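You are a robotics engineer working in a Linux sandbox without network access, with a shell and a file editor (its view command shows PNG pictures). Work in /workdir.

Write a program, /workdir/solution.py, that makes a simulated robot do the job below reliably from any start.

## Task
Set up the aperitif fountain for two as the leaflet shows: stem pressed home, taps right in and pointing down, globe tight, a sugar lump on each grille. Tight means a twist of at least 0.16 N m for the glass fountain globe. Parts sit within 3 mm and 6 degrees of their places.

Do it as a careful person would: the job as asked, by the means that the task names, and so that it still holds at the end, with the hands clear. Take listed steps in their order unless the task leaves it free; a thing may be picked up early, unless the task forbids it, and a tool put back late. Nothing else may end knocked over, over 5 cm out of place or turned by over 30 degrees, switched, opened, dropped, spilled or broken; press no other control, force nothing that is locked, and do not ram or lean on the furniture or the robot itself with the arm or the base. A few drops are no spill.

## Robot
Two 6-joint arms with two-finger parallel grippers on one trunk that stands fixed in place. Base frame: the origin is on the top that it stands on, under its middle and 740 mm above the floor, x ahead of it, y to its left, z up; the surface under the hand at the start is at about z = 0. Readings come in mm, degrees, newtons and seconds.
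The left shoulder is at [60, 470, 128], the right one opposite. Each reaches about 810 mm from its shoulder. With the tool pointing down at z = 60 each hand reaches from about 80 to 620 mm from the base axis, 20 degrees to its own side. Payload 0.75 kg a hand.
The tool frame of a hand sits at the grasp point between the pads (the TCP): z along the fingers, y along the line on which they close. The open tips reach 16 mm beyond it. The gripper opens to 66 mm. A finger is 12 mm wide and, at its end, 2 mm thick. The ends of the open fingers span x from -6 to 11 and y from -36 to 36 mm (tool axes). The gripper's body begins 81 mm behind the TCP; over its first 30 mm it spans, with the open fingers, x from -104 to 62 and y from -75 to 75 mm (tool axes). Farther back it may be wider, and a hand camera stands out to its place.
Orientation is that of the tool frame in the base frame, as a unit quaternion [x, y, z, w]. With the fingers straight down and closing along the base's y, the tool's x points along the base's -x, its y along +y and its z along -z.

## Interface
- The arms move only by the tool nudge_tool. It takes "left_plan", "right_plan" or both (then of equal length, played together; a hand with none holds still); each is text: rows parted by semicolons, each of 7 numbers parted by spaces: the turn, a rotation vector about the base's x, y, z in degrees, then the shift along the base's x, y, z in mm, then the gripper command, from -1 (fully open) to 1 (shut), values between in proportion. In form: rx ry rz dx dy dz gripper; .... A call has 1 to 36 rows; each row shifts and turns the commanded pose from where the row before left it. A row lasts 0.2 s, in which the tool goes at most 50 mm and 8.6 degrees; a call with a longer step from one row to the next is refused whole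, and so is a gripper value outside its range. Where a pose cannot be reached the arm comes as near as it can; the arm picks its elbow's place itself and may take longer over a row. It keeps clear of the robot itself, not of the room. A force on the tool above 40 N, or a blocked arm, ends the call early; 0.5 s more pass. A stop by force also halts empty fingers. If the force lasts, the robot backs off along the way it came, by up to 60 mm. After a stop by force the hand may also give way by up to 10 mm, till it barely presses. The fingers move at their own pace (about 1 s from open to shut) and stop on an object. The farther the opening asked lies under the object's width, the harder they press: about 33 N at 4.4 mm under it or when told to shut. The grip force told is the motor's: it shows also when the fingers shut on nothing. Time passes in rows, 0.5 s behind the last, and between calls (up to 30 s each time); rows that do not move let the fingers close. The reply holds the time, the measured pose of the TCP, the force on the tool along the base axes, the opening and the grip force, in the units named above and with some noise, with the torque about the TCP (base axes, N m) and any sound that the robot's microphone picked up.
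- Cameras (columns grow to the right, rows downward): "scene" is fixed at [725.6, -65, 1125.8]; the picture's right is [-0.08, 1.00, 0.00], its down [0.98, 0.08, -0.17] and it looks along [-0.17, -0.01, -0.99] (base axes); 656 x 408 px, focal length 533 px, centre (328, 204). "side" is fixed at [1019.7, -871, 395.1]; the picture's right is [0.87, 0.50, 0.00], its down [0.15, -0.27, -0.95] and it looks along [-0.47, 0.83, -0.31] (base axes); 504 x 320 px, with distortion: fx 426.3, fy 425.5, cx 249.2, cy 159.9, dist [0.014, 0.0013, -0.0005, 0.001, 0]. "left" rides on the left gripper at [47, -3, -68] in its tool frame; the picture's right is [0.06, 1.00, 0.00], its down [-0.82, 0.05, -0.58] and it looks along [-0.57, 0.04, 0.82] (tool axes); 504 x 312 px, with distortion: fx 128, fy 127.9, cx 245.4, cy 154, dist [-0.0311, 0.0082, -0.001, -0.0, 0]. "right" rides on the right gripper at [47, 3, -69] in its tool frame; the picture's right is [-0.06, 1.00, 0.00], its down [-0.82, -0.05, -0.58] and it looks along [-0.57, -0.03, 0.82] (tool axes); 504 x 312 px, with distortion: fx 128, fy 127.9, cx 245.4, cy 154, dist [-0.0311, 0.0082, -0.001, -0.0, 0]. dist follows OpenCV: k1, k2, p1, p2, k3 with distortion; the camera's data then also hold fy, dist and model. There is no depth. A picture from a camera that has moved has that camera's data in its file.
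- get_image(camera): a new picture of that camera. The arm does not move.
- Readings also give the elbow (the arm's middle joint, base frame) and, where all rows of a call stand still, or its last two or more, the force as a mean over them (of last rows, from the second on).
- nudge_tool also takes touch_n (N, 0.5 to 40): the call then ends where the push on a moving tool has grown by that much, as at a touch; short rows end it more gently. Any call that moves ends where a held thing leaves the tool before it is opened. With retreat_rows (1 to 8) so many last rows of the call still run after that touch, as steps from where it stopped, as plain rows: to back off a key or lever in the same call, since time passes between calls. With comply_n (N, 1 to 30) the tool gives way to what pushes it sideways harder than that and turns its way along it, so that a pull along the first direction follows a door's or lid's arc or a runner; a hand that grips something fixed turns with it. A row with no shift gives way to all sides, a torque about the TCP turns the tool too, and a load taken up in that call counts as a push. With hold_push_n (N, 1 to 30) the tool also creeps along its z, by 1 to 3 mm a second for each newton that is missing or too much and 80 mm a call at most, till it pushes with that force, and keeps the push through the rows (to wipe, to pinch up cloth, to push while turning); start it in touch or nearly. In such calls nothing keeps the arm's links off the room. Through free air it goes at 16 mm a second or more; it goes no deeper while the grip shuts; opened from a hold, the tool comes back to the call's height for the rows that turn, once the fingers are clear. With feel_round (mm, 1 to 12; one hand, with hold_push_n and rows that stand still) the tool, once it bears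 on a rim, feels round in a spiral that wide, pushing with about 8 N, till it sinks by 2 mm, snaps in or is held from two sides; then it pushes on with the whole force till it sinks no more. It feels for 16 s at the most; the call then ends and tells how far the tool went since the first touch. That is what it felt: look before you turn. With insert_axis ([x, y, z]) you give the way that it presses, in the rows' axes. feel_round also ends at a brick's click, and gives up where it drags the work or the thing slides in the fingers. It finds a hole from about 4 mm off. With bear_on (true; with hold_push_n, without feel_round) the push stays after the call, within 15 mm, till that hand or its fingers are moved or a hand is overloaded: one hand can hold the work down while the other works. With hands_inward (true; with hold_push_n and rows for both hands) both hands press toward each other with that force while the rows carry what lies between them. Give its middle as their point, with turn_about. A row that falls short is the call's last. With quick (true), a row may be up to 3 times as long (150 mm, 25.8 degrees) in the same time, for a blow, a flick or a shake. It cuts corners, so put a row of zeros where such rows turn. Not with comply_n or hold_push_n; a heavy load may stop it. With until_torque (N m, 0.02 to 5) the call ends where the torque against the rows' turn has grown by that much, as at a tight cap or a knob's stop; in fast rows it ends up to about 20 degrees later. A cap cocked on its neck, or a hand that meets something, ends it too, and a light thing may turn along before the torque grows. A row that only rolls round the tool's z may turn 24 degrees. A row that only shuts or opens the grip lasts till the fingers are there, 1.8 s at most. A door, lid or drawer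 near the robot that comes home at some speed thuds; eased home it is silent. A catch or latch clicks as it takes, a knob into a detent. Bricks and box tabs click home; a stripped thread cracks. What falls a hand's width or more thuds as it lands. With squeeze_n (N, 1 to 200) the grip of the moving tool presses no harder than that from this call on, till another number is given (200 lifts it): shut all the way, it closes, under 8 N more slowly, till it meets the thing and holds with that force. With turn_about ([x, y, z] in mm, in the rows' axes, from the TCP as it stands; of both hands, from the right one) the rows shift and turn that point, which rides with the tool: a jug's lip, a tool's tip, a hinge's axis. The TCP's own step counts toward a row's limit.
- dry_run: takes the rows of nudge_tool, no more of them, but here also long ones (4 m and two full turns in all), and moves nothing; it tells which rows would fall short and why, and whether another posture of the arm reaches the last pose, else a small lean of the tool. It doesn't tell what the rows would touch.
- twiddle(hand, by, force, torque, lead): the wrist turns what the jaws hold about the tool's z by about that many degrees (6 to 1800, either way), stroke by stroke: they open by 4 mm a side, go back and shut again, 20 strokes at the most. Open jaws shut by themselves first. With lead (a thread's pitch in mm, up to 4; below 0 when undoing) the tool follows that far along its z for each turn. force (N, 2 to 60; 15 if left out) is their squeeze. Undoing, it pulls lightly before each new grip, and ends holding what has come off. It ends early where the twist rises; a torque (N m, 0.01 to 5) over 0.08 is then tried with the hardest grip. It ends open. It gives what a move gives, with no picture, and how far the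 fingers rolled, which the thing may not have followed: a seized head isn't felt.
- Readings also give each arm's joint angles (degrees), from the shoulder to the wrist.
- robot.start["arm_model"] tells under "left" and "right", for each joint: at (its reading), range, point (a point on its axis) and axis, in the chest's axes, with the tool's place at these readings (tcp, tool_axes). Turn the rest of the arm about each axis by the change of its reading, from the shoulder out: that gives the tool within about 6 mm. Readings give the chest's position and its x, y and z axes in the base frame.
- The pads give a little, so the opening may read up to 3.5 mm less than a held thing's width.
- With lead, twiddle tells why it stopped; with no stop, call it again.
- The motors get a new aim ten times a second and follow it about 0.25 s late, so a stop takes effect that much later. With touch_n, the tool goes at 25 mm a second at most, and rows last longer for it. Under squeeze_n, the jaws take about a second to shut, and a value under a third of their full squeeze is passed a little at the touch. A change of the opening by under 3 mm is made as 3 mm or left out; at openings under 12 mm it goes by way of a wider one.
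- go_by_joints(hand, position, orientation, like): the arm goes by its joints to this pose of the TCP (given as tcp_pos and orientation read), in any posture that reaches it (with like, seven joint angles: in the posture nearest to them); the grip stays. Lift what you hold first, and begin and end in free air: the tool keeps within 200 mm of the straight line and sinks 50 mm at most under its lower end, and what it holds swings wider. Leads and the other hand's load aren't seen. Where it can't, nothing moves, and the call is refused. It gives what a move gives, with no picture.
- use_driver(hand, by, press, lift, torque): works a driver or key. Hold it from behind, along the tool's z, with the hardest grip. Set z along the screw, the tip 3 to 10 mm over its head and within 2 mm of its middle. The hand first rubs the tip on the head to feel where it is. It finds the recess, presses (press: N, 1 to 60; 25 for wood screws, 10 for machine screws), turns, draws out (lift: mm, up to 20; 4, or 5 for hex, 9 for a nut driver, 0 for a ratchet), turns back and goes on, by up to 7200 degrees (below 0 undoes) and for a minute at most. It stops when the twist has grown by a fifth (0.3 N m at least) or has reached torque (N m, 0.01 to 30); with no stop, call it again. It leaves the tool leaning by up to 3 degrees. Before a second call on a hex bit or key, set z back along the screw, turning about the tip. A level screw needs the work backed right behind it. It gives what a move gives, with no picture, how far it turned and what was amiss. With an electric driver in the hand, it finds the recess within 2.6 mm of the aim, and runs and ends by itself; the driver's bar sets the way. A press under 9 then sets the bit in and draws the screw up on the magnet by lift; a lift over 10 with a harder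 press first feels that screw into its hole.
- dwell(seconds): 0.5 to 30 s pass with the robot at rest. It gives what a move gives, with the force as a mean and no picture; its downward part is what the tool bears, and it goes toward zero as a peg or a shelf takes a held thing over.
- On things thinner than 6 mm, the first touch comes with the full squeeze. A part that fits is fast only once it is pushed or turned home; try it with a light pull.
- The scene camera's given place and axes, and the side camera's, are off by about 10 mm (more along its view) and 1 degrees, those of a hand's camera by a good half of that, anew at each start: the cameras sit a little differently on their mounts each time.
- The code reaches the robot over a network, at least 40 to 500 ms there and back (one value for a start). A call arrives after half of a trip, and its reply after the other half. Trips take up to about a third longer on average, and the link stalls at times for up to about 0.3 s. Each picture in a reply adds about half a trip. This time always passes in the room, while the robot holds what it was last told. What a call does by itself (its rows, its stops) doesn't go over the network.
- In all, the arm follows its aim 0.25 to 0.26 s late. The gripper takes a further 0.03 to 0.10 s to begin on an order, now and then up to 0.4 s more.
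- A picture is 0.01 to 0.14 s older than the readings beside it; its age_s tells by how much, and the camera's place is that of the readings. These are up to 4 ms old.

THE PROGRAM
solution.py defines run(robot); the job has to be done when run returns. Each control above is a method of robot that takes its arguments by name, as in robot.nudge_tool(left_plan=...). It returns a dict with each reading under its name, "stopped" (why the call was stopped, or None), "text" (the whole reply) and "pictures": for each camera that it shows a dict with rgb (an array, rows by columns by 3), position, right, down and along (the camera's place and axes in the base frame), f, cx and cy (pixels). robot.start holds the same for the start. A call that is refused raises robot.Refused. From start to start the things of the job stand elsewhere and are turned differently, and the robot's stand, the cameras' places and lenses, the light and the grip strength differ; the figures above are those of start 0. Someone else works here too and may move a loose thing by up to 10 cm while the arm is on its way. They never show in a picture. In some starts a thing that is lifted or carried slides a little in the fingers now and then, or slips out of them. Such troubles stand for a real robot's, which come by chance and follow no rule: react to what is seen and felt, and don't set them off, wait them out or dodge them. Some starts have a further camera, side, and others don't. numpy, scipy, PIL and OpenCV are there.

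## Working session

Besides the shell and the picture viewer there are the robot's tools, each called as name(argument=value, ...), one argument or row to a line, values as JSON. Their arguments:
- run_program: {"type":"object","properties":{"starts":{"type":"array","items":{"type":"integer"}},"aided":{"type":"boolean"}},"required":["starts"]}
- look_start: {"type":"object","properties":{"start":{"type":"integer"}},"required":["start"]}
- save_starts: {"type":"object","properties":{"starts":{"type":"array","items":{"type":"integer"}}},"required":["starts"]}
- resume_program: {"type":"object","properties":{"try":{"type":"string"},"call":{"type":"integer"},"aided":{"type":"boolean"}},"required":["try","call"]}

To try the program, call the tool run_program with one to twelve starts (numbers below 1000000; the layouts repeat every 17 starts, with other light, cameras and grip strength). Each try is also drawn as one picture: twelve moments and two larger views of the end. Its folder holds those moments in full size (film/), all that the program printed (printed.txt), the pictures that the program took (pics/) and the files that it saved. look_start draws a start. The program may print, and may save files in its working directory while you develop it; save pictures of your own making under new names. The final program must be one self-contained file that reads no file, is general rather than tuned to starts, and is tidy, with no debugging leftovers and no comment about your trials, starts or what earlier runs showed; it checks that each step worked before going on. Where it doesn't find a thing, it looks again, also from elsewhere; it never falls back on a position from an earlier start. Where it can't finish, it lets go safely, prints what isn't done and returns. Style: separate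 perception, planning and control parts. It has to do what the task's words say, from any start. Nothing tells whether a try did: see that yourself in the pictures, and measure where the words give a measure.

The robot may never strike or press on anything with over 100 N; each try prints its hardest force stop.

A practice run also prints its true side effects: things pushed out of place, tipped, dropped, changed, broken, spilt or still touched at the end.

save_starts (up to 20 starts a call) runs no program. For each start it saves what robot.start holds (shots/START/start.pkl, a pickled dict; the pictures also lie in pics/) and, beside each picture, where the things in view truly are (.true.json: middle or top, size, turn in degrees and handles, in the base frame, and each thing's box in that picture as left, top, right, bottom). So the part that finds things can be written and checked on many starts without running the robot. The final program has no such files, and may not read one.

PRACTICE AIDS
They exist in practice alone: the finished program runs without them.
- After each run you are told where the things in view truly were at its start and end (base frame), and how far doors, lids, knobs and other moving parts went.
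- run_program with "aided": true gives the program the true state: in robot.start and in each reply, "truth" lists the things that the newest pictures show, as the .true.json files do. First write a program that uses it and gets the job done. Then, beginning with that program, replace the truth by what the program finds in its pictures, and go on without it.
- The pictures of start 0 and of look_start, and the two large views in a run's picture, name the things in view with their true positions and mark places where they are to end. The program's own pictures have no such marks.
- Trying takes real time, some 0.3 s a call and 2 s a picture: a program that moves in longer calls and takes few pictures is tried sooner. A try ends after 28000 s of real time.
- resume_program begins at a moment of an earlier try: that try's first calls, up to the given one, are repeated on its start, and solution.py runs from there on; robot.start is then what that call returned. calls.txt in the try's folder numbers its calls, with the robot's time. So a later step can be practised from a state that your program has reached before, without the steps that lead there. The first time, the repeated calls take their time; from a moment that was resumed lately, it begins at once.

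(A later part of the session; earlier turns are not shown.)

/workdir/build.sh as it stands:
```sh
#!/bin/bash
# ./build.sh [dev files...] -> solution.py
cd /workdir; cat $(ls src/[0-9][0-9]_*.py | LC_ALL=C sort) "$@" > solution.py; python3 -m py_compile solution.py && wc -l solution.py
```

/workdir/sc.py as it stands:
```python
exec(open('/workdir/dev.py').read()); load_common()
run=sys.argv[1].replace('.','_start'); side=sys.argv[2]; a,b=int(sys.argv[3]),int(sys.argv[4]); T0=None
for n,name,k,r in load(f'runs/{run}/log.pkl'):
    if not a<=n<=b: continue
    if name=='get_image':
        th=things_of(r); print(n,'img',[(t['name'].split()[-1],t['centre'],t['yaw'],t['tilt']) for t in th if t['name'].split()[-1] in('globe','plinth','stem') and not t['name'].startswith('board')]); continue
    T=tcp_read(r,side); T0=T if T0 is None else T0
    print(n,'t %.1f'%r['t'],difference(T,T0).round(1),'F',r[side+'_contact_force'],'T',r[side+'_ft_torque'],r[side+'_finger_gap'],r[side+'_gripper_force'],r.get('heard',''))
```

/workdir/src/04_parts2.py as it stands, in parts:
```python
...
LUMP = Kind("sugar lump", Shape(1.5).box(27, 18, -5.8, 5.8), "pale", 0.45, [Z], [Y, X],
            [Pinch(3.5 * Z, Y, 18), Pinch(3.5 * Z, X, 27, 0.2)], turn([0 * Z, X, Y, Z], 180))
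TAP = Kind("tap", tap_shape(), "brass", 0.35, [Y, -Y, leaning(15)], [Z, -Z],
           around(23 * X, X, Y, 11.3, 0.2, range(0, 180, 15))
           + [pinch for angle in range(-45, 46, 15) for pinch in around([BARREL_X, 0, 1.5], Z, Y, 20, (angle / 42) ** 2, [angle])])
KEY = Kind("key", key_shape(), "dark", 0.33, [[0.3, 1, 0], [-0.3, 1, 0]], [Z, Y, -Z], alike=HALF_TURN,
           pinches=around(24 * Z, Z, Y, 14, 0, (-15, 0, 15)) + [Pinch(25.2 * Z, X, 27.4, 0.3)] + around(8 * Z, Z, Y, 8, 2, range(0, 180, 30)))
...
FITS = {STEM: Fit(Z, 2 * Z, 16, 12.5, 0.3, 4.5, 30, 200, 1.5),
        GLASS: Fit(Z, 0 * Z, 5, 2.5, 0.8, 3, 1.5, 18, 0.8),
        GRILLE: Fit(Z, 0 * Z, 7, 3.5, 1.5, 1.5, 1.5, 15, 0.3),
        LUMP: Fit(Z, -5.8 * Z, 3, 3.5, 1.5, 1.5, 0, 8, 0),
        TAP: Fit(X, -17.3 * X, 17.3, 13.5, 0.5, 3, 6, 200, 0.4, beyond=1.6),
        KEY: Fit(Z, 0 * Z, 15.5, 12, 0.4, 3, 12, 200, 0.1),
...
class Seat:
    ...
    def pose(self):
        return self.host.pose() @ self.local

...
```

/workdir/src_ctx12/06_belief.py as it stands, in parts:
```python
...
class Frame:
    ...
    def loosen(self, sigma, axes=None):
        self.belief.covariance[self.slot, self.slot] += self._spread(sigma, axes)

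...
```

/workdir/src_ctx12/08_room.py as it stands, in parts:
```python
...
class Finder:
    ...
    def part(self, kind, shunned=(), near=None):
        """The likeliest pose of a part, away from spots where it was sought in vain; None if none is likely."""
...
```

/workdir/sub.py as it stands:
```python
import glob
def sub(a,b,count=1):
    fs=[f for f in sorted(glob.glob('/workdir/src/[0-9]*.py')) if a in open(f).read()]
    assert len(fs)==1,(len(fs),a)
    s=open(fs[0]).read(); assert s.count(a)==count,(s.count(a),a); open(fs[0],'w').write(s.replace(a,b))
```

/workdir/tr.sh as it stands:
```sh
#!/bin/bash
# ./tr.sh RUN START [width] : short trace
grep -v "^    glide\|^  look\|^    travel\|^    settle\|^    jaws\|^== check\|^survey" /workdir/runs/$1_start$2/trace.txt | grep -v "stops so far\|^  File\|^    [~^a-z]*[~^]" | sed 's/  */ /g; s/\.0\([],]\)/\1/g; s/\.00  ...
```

View /workdir/v/a.jpg

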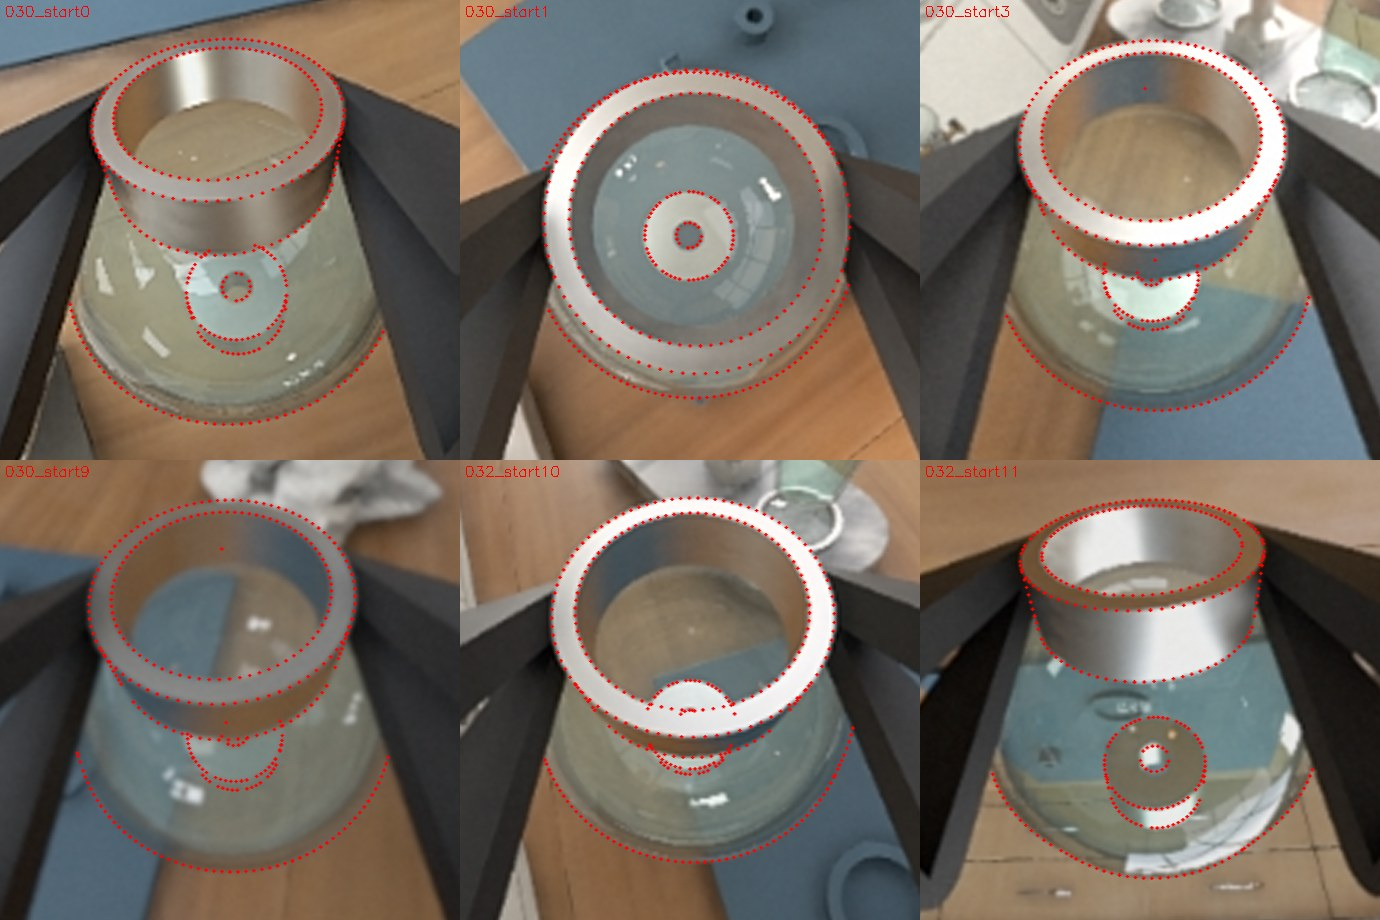

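```bash
cd /workdir; cat > /tmp/e.py <<'EOF'
from sub import sub
sub('''            seat.part.loosen([1.2, 0, 0, 0, 0, 0] if seat.kind is TAP else np.array([1, 1, 0.3, 1, 1, 2]) * FITS[seat.kind].play, seat.pose())
''','''            play, spin = FITS[seat.kind].play, 3 * (seat.kind in (KEY, LUMP))
            seat.part.loosen([1.2, 0, 0, 0, 0, 0] if seat.kind is TAP else [play, play, play / 3, play, play, spin], seat.pose())
''')
EOF
python3 /tmp/e.py; ./build.sh exp/common.py
```

```text
2897 solution.py
```

resume_program(
  try="032_start10",
  call=717,
  aided=true,
)

```text
start 10: the program ran to its end; ended at 2337 s after 321 calls; force stops 0; side effects: none; picture: runs/033_start10/film.png
truly, at the start (base frame, mm): marble fountain plinth middle [546.0, -11.0, 19.0], turned -28.0 degrees; aperitif glass middle [636.0, -445.0, 49.0], turned 91.0 degrees; sugar grille middle [614.0, -315.0, 16.0], turned 90.0 degrees; sugar lump middle [602.0, -390.0, 14.0], turned -72.0 degrees; brass fountain tap middle [549.0, -196.0, 17.0], turned -69.0 degrees; black tap key middle [502.0, -430.0, 23.0], turned 7.0 degrees; aperitif glass middle [516.0, 440.0, 49.0], turned -124.0 degrees; sugar grille middle [652.0, 242.0, 15.0], turned -163.0 degrees; sugar lump middle [623.0, 393.0, 14.0], turned 50.0 degrees; brass fountain tap middle [497.0, 270.0, 18.0], turned -104.0 degrees; black tap key middle [619.0, 146.0, 15.0], turned 133.0 degrees; fountain stem middle [408.0, 213.0, 20.0], turned 74.0 degrees; glass fountain globe middle [390.0, -220.0, 60.0], turned 170.0 degrees; aperitif fountain leaflet middle [187.0, -86.0, 133.0], turned 94.0 degrees; board with fountain stem middle [512.0, 305.0, 15.0], turned 90.0 degrees; board with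 fountain globe middle [519.0, -316.0, 15.0], turned 90.0 degrees
truly, at the end (base frame, mm): marble fountain plinth middle [453.0, -45.0, 19.0], turned -92.0 degrees; aperitif glass middle [450.0, -114.0, 61.0], turned 115.0 degrees; sugar grille middle [450.0, -115.0, 103.0], turned 104.0 degrees; sugar lump middle [450.0, -113.0, 110.0], turned 88.0 degrees; brass fountain tap middle [452.0, -87.0, 159.0], turned -91.0 degrees; black tap key middle [451.0, -115.0, 176.0], turned 85.0 degrees; aperitif glass middle [456.0, 25.0, 61.0], turned 161.0 degrees; sugar grille middle [456.0, 24.0, 103.0], turned 140.0 degrees; sugar lump middle [455.0, 25.0, 110.0], turned -92.0 degrees; brass fountain tap middle [454.0, -3.0, 159.0], turned 88.0 degrees; black tap key middle [455.0, 26.0, 176.0], turned 87.0 degrees; fountain stem middle [453.0, -45.0, 104.0], turned 88.0 degrees; glass fountain globe middle [452.0, -45.0, 228.0], turned 169.0 degrees; striped t-shirt middle [326.0, -576.0, 31.0], its own corners (two of the hem, then the upper outer ends) [[292.0, -548.0, 2.0], [350.0, -559.0, 1.0], [412.0, -544.0, 1.0], [278.0, -613.0, 1.0]], the middle of its top edge [391.0, -595.0, 19.0], 20% lying open; board with fountain stem middle [512.0, 305.0, 15.0], turned 90.0 degrees; board with fountain globe middle [519.0, -316.0, 15.0], turned 90.0 degrees
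Trouble: the globe did not get tight.
The fountain is set up.
```

```bash
cd /workdir; ./tr.sh 033 10 200 | tail -22
```

```text
stroke 733 [0.05 0.05 0.04 0. 0.07 0.1 0.08 0.07] gap 65.50 h 5.33 [486, -31, 233] 154 [488, -31, 19] -72.00
stroke 748 [0.15 0.09 0.07 0.02 0.06 0.12 0.16 0.15] gap 54 h 5.72 [486, -31, 233] 153 [488, -31, 19] -72.00
stroke 763 [0.09 0.08 0.05 0.01 0.09 0.11 0.14 0.12] gap 55.10 h 5.14 [487, -30, 233] 81 [487, -32, 19] -72.00
stroke 780 [0.11 0.12 0.06 0.08 0.09 0.09 0.12 0.1 ] gap 54.80 h 5.27 [487, -32, 233] 11 [486, -32, 19] -73.00
stroke 799 [0.12 0.05 0.01 0.05 0.06 0.12 0.09 0.14] gap 54 h 4.84 [486, -33, 232] -63 [485, -32, 19] -73.00
stroke 814 [0.11 0.11 0.05 0.03 0.07 0.11 0.14 0.16] gap 55.10 h 3.77 [483, -34, 232] -129 [484, -33, 19] -74.00
stroke 831 [0.12 0.12 0.04 0.08 0.07 0.11 0.08 0.12] gap 54.80 h 3.80 [481, -33, 232] 156 [482, -33, 19] -75.00
stroke 846 [0.14 0.09 0.05 0.02 0.09 0.09 0.13 0.14] gap 54.40 h 3.18 [482, -32, 231] 85 [482, -33, 19] -75.00
stroke 861 [0.08 0.09 0.03 0.03 0.1 0.12 0.18 0.14] gap 55.10 h 3.28 [482, -33, 231] 15 [481, -34, 19] -76.00
stroke 878 [0.11 0.14 0.05 0.06 0.12 0.1 0.14 0.14] gap 53.60 h 3.27 [475, -39, 231] -47 [474, -38, 19] -80.00
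stroke 893 [0.15 0.12 0.09 0.07 0.1 0.13 0.11 0.18] gap 52.90 h 3.27 [471, -40, 231] -75 [471, -38, 19] -82.00
stroke 908 [0.17 0.17 0.12 0.13 0.13 0.18 0.14 0.18] gap 51.80 h 3.27 [466, -42, 231] -74 [466, -40, 19] -85.00
!!!! Trouble: the globe did not get tight.
stroke 934 [0.13 0.1 0.06 0.04 0.06 0.03 0.04 0.03 0.03 0.1 0.11] gap 65.90 h 3.51 [452, -45, 230] -155 [454, -44, 19] -92.00
stroke 954 [0.13 0.15 0.08 0.1 0.07 0.07 0.09 0.11 0.13 0.13 0.14] gap 54.80 h 3.39 [452, -45, 230] -147 [454, -44, 19] -92.00
stroke 974 [0.13 0.09 0.14 0.12 0.07 0.07 0.08 0.12 0.14 0.13 0.17] gap 54.40 h 3.18 [453, -43, 230] 121 [454, -44, 19] -92.00
stroke 993 [0.12 0.13 0.08 0.08 0.04 0.02 0.09 0.06 0.15 0.12 0.17] gap 54 h 2.41 [455, -44, 229] 24 [453, -44, 19] -92.00
stroke 1014 [0.09 0.1 0.07 0.09 0.1 0.01 0.08 0.11 0.07 0.13 0.19] gap 54.40 h 1.96 [454, -46, 229] -70 [453, -45, 19] -92.00
stroke 1026 [0.31 0.37 0.48] gap 55.50 h 1.49 [452, -45, 228] -170 [453, -45, 19] -92.00
REVIEW 1035 stem[ 0.2 -0.1 -0. -0.1 -0.1 -0.2] glass[-0.2 1.6 1.1 1.8 0.8 -0.1] glass[ 0.4 0.1 0.5 -0.1 -0.4 -0.6] grille[ 0.5 -1.4 0.6 -1. 0.2 -1. ] grille[ 1.1 0.8 0.3 -0.5 -1.2 0.6] lump[-1.5 -0.3 
!!!! The fountain is set up.
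END [] calls 1038 real 722 cpu 33
```

```bash
cd /workdir; grep "^  look\|^    settle" runs/033_start10/trace.txt | sed 's/board:0...//g; s/  */ /g' | cut -c1-150 | head -44; python3 sc.py 033.10 left 15 32 | cut -c1-120;  python3 sc.py 033.10 left 144 162 | cut -c1-120
```

```text
 look 721 right plinth:0.70 grille:0.48 grille:0.64 stem:0.59 globe:0.69 tap:0.45 tap:0.60 glass:0.57 key:0.46 key:0.38 (1.1s)
 look 722 left stem:0.62 globe:0.70 tap:0.51 key:0.27 (1.2s)
 settle 724 l 0.3 [ 0. 0. -0.3 -0.1 -0.1 -0.3]
 look 735 right plinth:0.72 grille:0.64 stem:0.60 globe:0.69 tap:0.39 tap:0.59 glass:0.60 key:0.48 key:0.35 (0.9s)
 look 737 left globe:0.67 tap:0.40 key:0.22 (0.9s)
 settle 738 l 1.3 [ 0. -0.5 -1.2 0. -0.1 -0.1]
 look 750 right plinth:0.72 grille:0.66 stem:0.58 globe:0.68 tap:0.44 tap:0.63 glass:0.55 key:0.47 key:0.38 (0.8s)
 look 752 left globe:0.68 tap:0.38 key:0.22 (0.8s)
 settle 753 l 0.7 [-0.3 0.2 0.5 -0.1 -0.1 0. ]
 look 765 right plinth:0.72 grille:0.64 stem:0.54 globe:0.70 tap:0.37 tap:0.62 glass:0.62 key:0.48 key:0.38 (0.9s)
 look 767 left globe:0.69 tap:0.41 key:0.21 (1.0s)
 settle 770 l 1.3 [ 0.2 -0.1 1.3 0. 0. 0.1]
 look 782 right plinth:0.71 grille:0.64 stem:0.51 globe:0.68 tap:0.36 tap:0.63 glass:0.58 key:0.48 key:0.38 (0.9s)
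 look 784 left globe:0.67 tap:0.34 key:0.19 (0.8s)
 settle 789 l 2.7 [ 0.3 -0.1 2.6 -0.4 -0.2 -0.2]
 look 801 right plinth:0.69 grille:0.60 grille:0.63 stem:0.55 globe:0.66 tap:0.41 tap:0.61 glass:0.64 key:0.44 key:0.39 (0.9s)
 look 803 left globe:0.69 tap:0.48 key:0.24 (1.0s)
 settle 804 l 1.1 [ 0.2 0.6 -0.9 0.4 0.1 0. ]
 look 816 right plinth:0.71 grille:0.42 grille:0.64 stem:0.56 globe:0.65 tap:0.26 tap:0.49 glass:0.63 key:0.46 key:0.38 (0.9s)
 look 818 left globe:0.67 tap:0.37 key:0.21 (0.8s)
 settle 821 l 1.2 [-0.4 -0.5 -1. 0.3 0.2 0. ]
 look 833 right plinth:0.72 grille:0.46 grille:0.65 stem:0.57 globe:0.66 tap:0.29 tap:0.52 glass:0.59 key:0.44 key:0.36 (1.0s)
 look 835 left globe:0.67 tap:0.46 key:0.20 (0.9s)
 settle 836 l 1.0 [-0.9 0.3 0. 0.1 0.1 0.2]
 look 848 right plinth:0.72 grille:0.47 grille:0.62 stem:0.57 globe:0.64 tap:0.32 tap:0.57 glass:0.57 key:0.47 key:0.40 (1.1s)
 look 850 left globe:0.70 tap:0.34 key:0.21 (1.1s)
 settle 851 l 0.8 [ 0.7 -0.1 -0.4 0.1 0.1 0.2]
 look 863 right plinth:0.35 grille:0.27 grille:0.32 stem:0.15 globe:0.27 tap:0.27 tap:0.17 glass:0.18 key:0.08 key:0.32 (0.9s)
 look 865 left globe:0.35 tap:0.08 key:0.06 (1.2s)
 settle 868 l 1.4 [-0.6 -0.4 -1.2 -0.1 -0.3 -0.5]
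 look 880 right plinth:0.31 grille:0.29 grille:0.50 stem:0.15 globe:0.21 tap:0.31 tap:0.15 glass:0.39 key:0.11 key:0.38 (1.2s)
 look 882 left globe:0.41 tap:0.25 key:0.10 (1.0s)
 settle 883 l 1.5 [-0.2 -0.5 -1.4 -0.1 0. 0. ]
 look 895 right plinth:0.29 grille:0.27 grille:0.51 stem:0.25 globe:0.24 tap:0.28 tap:0.16 glass:0.31 key:0.10 key:0.29 (1.0s)
 look 897 left globe:0.26 tap:0.14 key:0.09 (1.1s)
 settle 898 l 1.2 [ 0.9 0.1 -0.8 0.2 -0.1 0.4]
 look 910 right plinth:0.17 grille:0.38 grille:0.18 stem:0.28 globe:0.14 tap:0.18 tap:0.16 glass:0.20 key:0.05 key:0.38 (1.1s)
 look 916 scene plinth:0.27 grille:0.37 grille:0.65 stem:0.22 globe:0.26 tap:0.24 tap:0.29 (1.4s)
 look 917 scene plinth:0.28 grille:0.26 grille:0.62 stem:0.18 globe:0.23 tap:0.38 tap:0.22 (1.4s)
 look 920 left plinth:0.76 grille:0.65 grille:0.70 stem:0.55 globe:0.58 tap:0.62 tap:0.23 lump:0.86 key:0.16 key:0.31 (1.1s)
 look 921 right plinth:0.61 grille:0.59 globe:0.72 tap:0.49 key:0.28 (2.8s)
 settle 922 r 0.6 [ 0.5 -0.3 -0.2 0.4 -0.1 -0.1]
 look 936 left plinth:0.74 grille:0.60 grille:0.73 stem:0.54 globe:0.59 tap:0.66 tap:0.18 lump:0.87 key:0.15 key:0.31 (1.1s)
 look 939 right grille:0.64 globe:0.68 tap:0.48 key:0.28 (0.9s)
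```

```bash
cd /workdir; cat sc.py; python3 sc.py 033.10 left 738 766 | cut -c1-120;  python3 sc.py 033.10 left 851 866 | cut -c1-120; echo; python3 sc.py 032.10 left 748 764 | cut -c1-120
```

```text
exec(open('/workdir/dev.py').read()); load_common()
run=sys.argv[1].replace('.','_start'); side=sys.argv[2]; a,b=int(sys.argv[3]),int(sys.argv[4]); T0=None
for n,name,k,r in load(f'runs/{run}/log.pkl'):
    if not a<=n<=b: continue
    if name=='get_image':
        th=things_of(r); print(n,'img',[(t['name'].split()[-1],t['centre'],t['yaw'],t['tilt']) for t in th if t['name'].split()[-1] in('globe','plinth','stem') and not t['name'].startswith('board')]); continue
    T=tcp_read(r,side); T0=T if T0 is None else T0
    print(n,'t %.1f'%r['t'],difference(T,T0).round(1),'F',r[side+'_contact_force'],'T',r[side+'_ft_torque'],r[side+'_finger_gap'],r[side+'_gripper_force'],r.get('heard',''))
738 t 1634.0 [ 0.  0.  0. -0.  0. -0.] F [4.2, -8.0, 1.9] T [0.04, 0.1, 0.06] 65.5 0.0 
739 t 1636.2 [ 0.4  0.6  2.5 -0.4  0.   0.2] F [3.8, -5.0, 0.9] T [-0.05, -0.13, 0.13] 54.0 18.2 
740 t 1638.7 [-0.1  1.4  3.  -0.6  0.2 -8.5] F [11.6, -16.3, 10.7] T [-0.13, -0.26, 0.15] 54.0 18.6 
741 t 1641.0 [ -0.5   1.1   3.5  -0.8   0.1 -17.4] F [11.5, -14.3, 10.1] T [-0.21, -0.19, 0.09] 54.0 18.0 
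742 t 1643.3 [ -0.5   0.6   4.4  -1.   -0.  -26.6] F [11.3, -14.5, 10.6] T [-0.04, -0.04, 0.07] 54.0 18.3 
743 t 1645.7 [ -1.5   1.1   5.5  -1.    0.1 -35.4] F [12.4, -16.2, 11.5] T [-0.12, 0.04, 0.02] 54.0 18.6 
744 t 1648.5 [ -0.4   0.4   5.8  -1.3  -0.1 -45. ] F [1.2, -2.2, 13.3] T [-0.06, -0.02, 0.06] 54.0 18.0 
745 t 1651.0 [ -0.8   0.3   6.7  -1.6  -0.6 -54. ] F [-0.8, 0.4, 10.9] T [-0.35, -0.19, 0.12] 54.0 18.2 
746 t 1653.3 [ -1.    0.3   7.4  -1.6  -0.6 -63.1] F [-2.0, 1.4, 10.8] T [-0.28, -0.08, 0.16] 54.0 17.9 
747 t 1655.5 [ -1.2   0.5   7.9  -1.8  -0.8 -72.3] F [-2.8, 1.3, 10.7] T [-0.3, -0.09, 0.15] 54.0 18.0 
748 t 1656.8 [ -1.3   0.5   8.1  -1.8  -0.8 -72.2] F [-2.2, 0.6, -0.4] T [-0.26, -0.13, 0.03] 54.0 18.2 
749 t 1658.0 [ -1.4   0.5   8.1  -1.6  -0.6 -72.1] F [3.9, -3.2, 0.8] T [0.02, 0.06, -0.06] 65.9 0.0 
750 img [('plinth', [487.0, -32.0, 19.0], -72.0, 0), ('stem', [487.0, -32.0, 104.0], 107.0, 0), ('globe', [487.0, -30.0,
751 t 1666.7 [-0.7  0.8  2.4  0.2  0.1  0.1] F [-3.2, 7.0, -3.2] T [-0.04, -0.07, -0.05] 65.9 0.0 
752 img [('plinth', [487.0, -32.0, 19.0], -72.0, 0), ('stem', [487.0, -32.0, 104.0], 107.0, 0), ('globe', [487.0, -30.0,
753 t 1669.3 [-1.6  0.   1.4 -0.1  0.  -0.5] F [0.4, -1.0, -0.6] T [-0.05, -0.08, -0.03] 65.9 0.1 
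754 t 1671.5 [-1.6  0.3  1.4 -0.4  0.6 -0.4] F [0.1, 2.7, -0.7] T [-0.1, -0.2, -0.02] 55.1 18.0 
755 t 1673.9 [-1.8  1.   2.  -0.7  0.3 -9.1] F [9.5, -12.3, 8.6] T [-0.17, -0.22, 0.09] 55.1 18.0 
756 t 1676.2 [ -1.6   0.8   2.5  -0.7   0.3 -17.6] F [10.5, -14.3, 10.3] T [-0.12, -0.02, 0.08] 55.1 17.9 
757 t 1678.7 [ -1.8   0.9   3.2  -0.8   0.3 -26.8] F [10.1, -13.3, 9.7] T [-0.16, -0.17, 0.05] 55.1 17.7 
758 t 1681.4 [ -2.3   0.8   4.   -0.8   0.2 -36.2] F [9.6, -11.4, 9.3] T [-0.42, -0.29, 0.01] 55.1 17.8 
759 t 1684.1 [ -2.2   0.2   4.6  -1.1  -0.  -45.7] F [-1.2, 0.3, 11.2] T [-0.18, -0.25, 0.09] 55.1 17.8 
760 t 1686.6 [ -2.1   0.3   5.6  -1.2  -0.4 -55. ] F [-1.7, 2.2, 11.5] T [-0.15, -0.13, 0.11] 55.1 17.3 
761 t 1688.8 [ -2.2   0.6   6.2  -1.5  -0.8 -63.7] F [-2.1, 1.0, 9.9] T [-0.1, -0.12, 0.14] 55.1 17.1 
762 t 1691.1 [ -2.2   0.6   6.7  -1.4  -0.8 -73.3] F [-5.3, 3.9, 9.6] T [-0.2, -0.04, 0.12] 55.1 18.4 
763 t 1692.3 [ -2.2   0.8   7.   -1.3  -0.7 -73.2] F [-3.0, 1.4, 0.0] T [-0.28, -0.06, 0.01] 55.1 17.7 
764 t 1693.5 [ -2.3  -0.2   7.5  -1.5  -0.8 -73.1] F [4.4, -4.2, 2.8] T [0.06, 0.02, -0.05] 65.9 0.2 
765 img [('plinth', [486.0, -32.0, 19.0], -73.0, 0), ('stem', [486.0, -32.0, 104.0], 107.0, 0), ('globe', [487.0, -32.0,
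766 t 1702.4 [-1.7  0.   1.1 -0.   0.3 -0.4] F [-2.9, 7.6, -2.5] T [-0.01, -0.08, -0.05] 65.9 0.0 
851 t 1896.8 [0. 0. 0. 0. 0. 0.] F [2.7, -5.6, 1.8] T [0.05, 0.11, 0.06] 65.9 0.0 
852 t 1899.0 [-0.3  0.   1.4  0.4 -0.5 -0.3] F [4.7, -2.1, 0.3] T [-0.02, -0.2, 0.0] 55.1 17.7 
853 t 1901.5 [-4.1  0.2  2.7 -0.2 -0.5 -9.5] F [9.6, -14.9, 9.9] T [-0.06, -0.29, 0.08] 55.1 17.2 
854 t 1903.8 [ -5.   -0.6   3.2  -0.3  -0.5 -18.4] F [11.5, -16.9, 8.9] T [-0.07, -0.29, 0.09] 55.1 18.1 
855 t 1906.2 [ -5.7  -0.6   4.2  -0.5  -0.4 -27.3] F [9.8, -16.3, 10.3] T [-0.05, -0.3, 0.03] 55.1 18.0 
856 t 1908.9 [ -6.7  -0.9   5.1  -0.7  -0.7 -36.6] F [3.8, -7.7, 7.2] T [-0.2, -0.31, 0.03] 55.1 17.6 
857 t 1911.6 [ -7.2  -3.6   5.2  -1.   -1.3 -46. ] F [2.8, -8.5, 9.3] T [-0.11, -0.48, 0.1] 55.1 17.4 
858 t 1914.0 [ -7.5  -4.5   5.8  -1.3  -1.5 -55.3] F [1.9, -9.6, 10.4] T [-0.1, -0.35, 0.12] 55.1 17.9 
859 t 1916.4 [ -7.6  -4.6   6.3  -1.3  -1.5 -64.5] F [-1.3, -6.4, 8.8] T [-0.31, -0.42, 0.18] 55.1 17.6 
860 t 1918.9 [ -7.8  -4.5   6.8  -1.6  -1.8 -73.7] F [-3.9, -1.2, 7.3] T [-0.27, -0.37, 0.14] 55.1 17.7 
861 t 1920.1 [ -7.8  -4.4   7.1  -1.5  -1.8 -73.7] F [-0.8, 0.2, 1.2] T [-0.08, -0.18, -0.07] 55.1 17.6 
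862 t 1921.3 [ -7.   -4.6   4.1  -1.7  -1.3 -73.2] F [4.2, -2.5, 0.7] T [0.07, 0.0, -0.08] 65.9 0.0 
863 img [('plinth', [474.0, -38.0, 19.0], -80.0, 0), ('stem', [474.0, -38.0, 104.0], 99.0, 0), ('globe', [474.0, -39.0, 
864 t 1930.1 [-2.1  0.9  1.1 -0.2 -0.3 -0.4] F [-2.3, 3.9, -1.9] T [-0.05, -0.06, -0.04] 65.9 0.0 
865 img [('plinth', [474.0, -38.0, 19.0], -80.0, 0), ('stem', [474.0, -37.0, 104.0], 99.0, 0), ('globe', [475.0, -39.0, 
866 t 1932.8 [-2.2  0.4  6.5 -0.4 -0.3 -0.3] F [-4.1, 6.6, -3.0] T [-0.06, -0.07, -0.09] 65.9 0.1 

748 t 1657.3 [0. 0. 0. 0. 0. 0.] F [-1.6, 0.7, -0.5] T [-0.02, -0.03, 0.05] 65.9 0.0 
749 t 1665.2 [  1.2   0.6 -10.8   2.3   1.   72.8] F [-3.4, 5.9, -2.1] T [-0.05, -0.08, -0.06] 65.9 0.0 
750 img [('plinth', [488.0, -31.0, 19.0], -72.0, 0), ('stem', [488.0, -31.0, 104.0], 108.0, 0), ('globe', [488.0, -30.0,
751 img [('plinth', [488.0, -31.0, 19.0], -72.0, 0), ('stem', [488.0, -31.0, 104.0], 108.0, 0), ('globe', [488.0, -30.0,
752 t 1668.6 [ 0.5  0.2 -9.2  2.3  1.  72.8] F [1.6, -3.2, 1.4] T [0.08, 0.0, 0.04] 65.9 0.1 
753 t 1670.2 [-0.6  0.3 -7.8  2.3  1.3 72.8] F [-0.7, 3.2, 0.7] T [-0.02, -0.09, -0.02] 55.5 11.7 
754 t 1672.7 [ 0.1  0.4 -7.2  2.2  1.  64.1] F [3.6, -7.0, 1.0] T [0.11, 0.03, 0.13] 55.5 10.9 
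755 t 1675.0 [ 0.4  0.5 -6.5  2.1  0.9 55. ] F [2.7, -5.5, 0.8] T [0.15, 0.03, 0.1] 55.1 11.2 
756 t 1677.2 [ 0.6  0.3 -5.7  1.6  0.5 46. ] F [4.5, -5.3, 0.7] T [0.12, 0.01, 0.07] 55.1 10.2 
757 t 1680.2 [ 0.4  0.5 -5.   1.4  0.4 36.6] F [5.7, -8.7, 0.1] T [0.14, -0.07, 0.06] 55.1 11.2 
758 t 1682.6 [ 0.5  0.1 -4.1  1.2  0.4 27.6] F [-5.2, 4.6, 0.3] T [-0.03, -0.16, 0.08] 55.1 11.8 
759 t 1685.2 [ 0.2  0.  -3.1  0.9  0.1 18.5] F [-6.0, 3.5, 0.3] T [-0.03, -0.13, 0.1] 55.1 11.9 
760 t 1687.5 [ 0.5  0.3 -2.1  0.4 -0.3  9.3] F [-5.1, 3.8, 0.5] T [-0.05, -0.15, 0.1] 55.1 12.1 
761 t 1689.8 [ 0.4  0.4 -1.6  0.4 -0.4  0.2] F [-7.8, 6.9, 0.4] T [0.04, -0.19, 0.1] 55.1 11.2 
762 t 1691.0 [ 0.1  0.6 -1.7  0.9 -0.3  0.1] F [1.6, -2.7, -2.0] T [-0.01, 0.01, -0.08] 55.1 11.8 
763 t 1692.3 [-0.4  0.4 -1.   0.7 -0.2  0.1] F [0.2, -0.6, 0.9] T [0.07, -0.01, 0.01] 65.9 0.1 
764 t 1700.2 [-0.9  1.6 -2.   2.1  0.8 72.9] F [-3.2, 7.2, -3.3] T [-0.04, -0.07, -0.03] 65.9 0.1 
```

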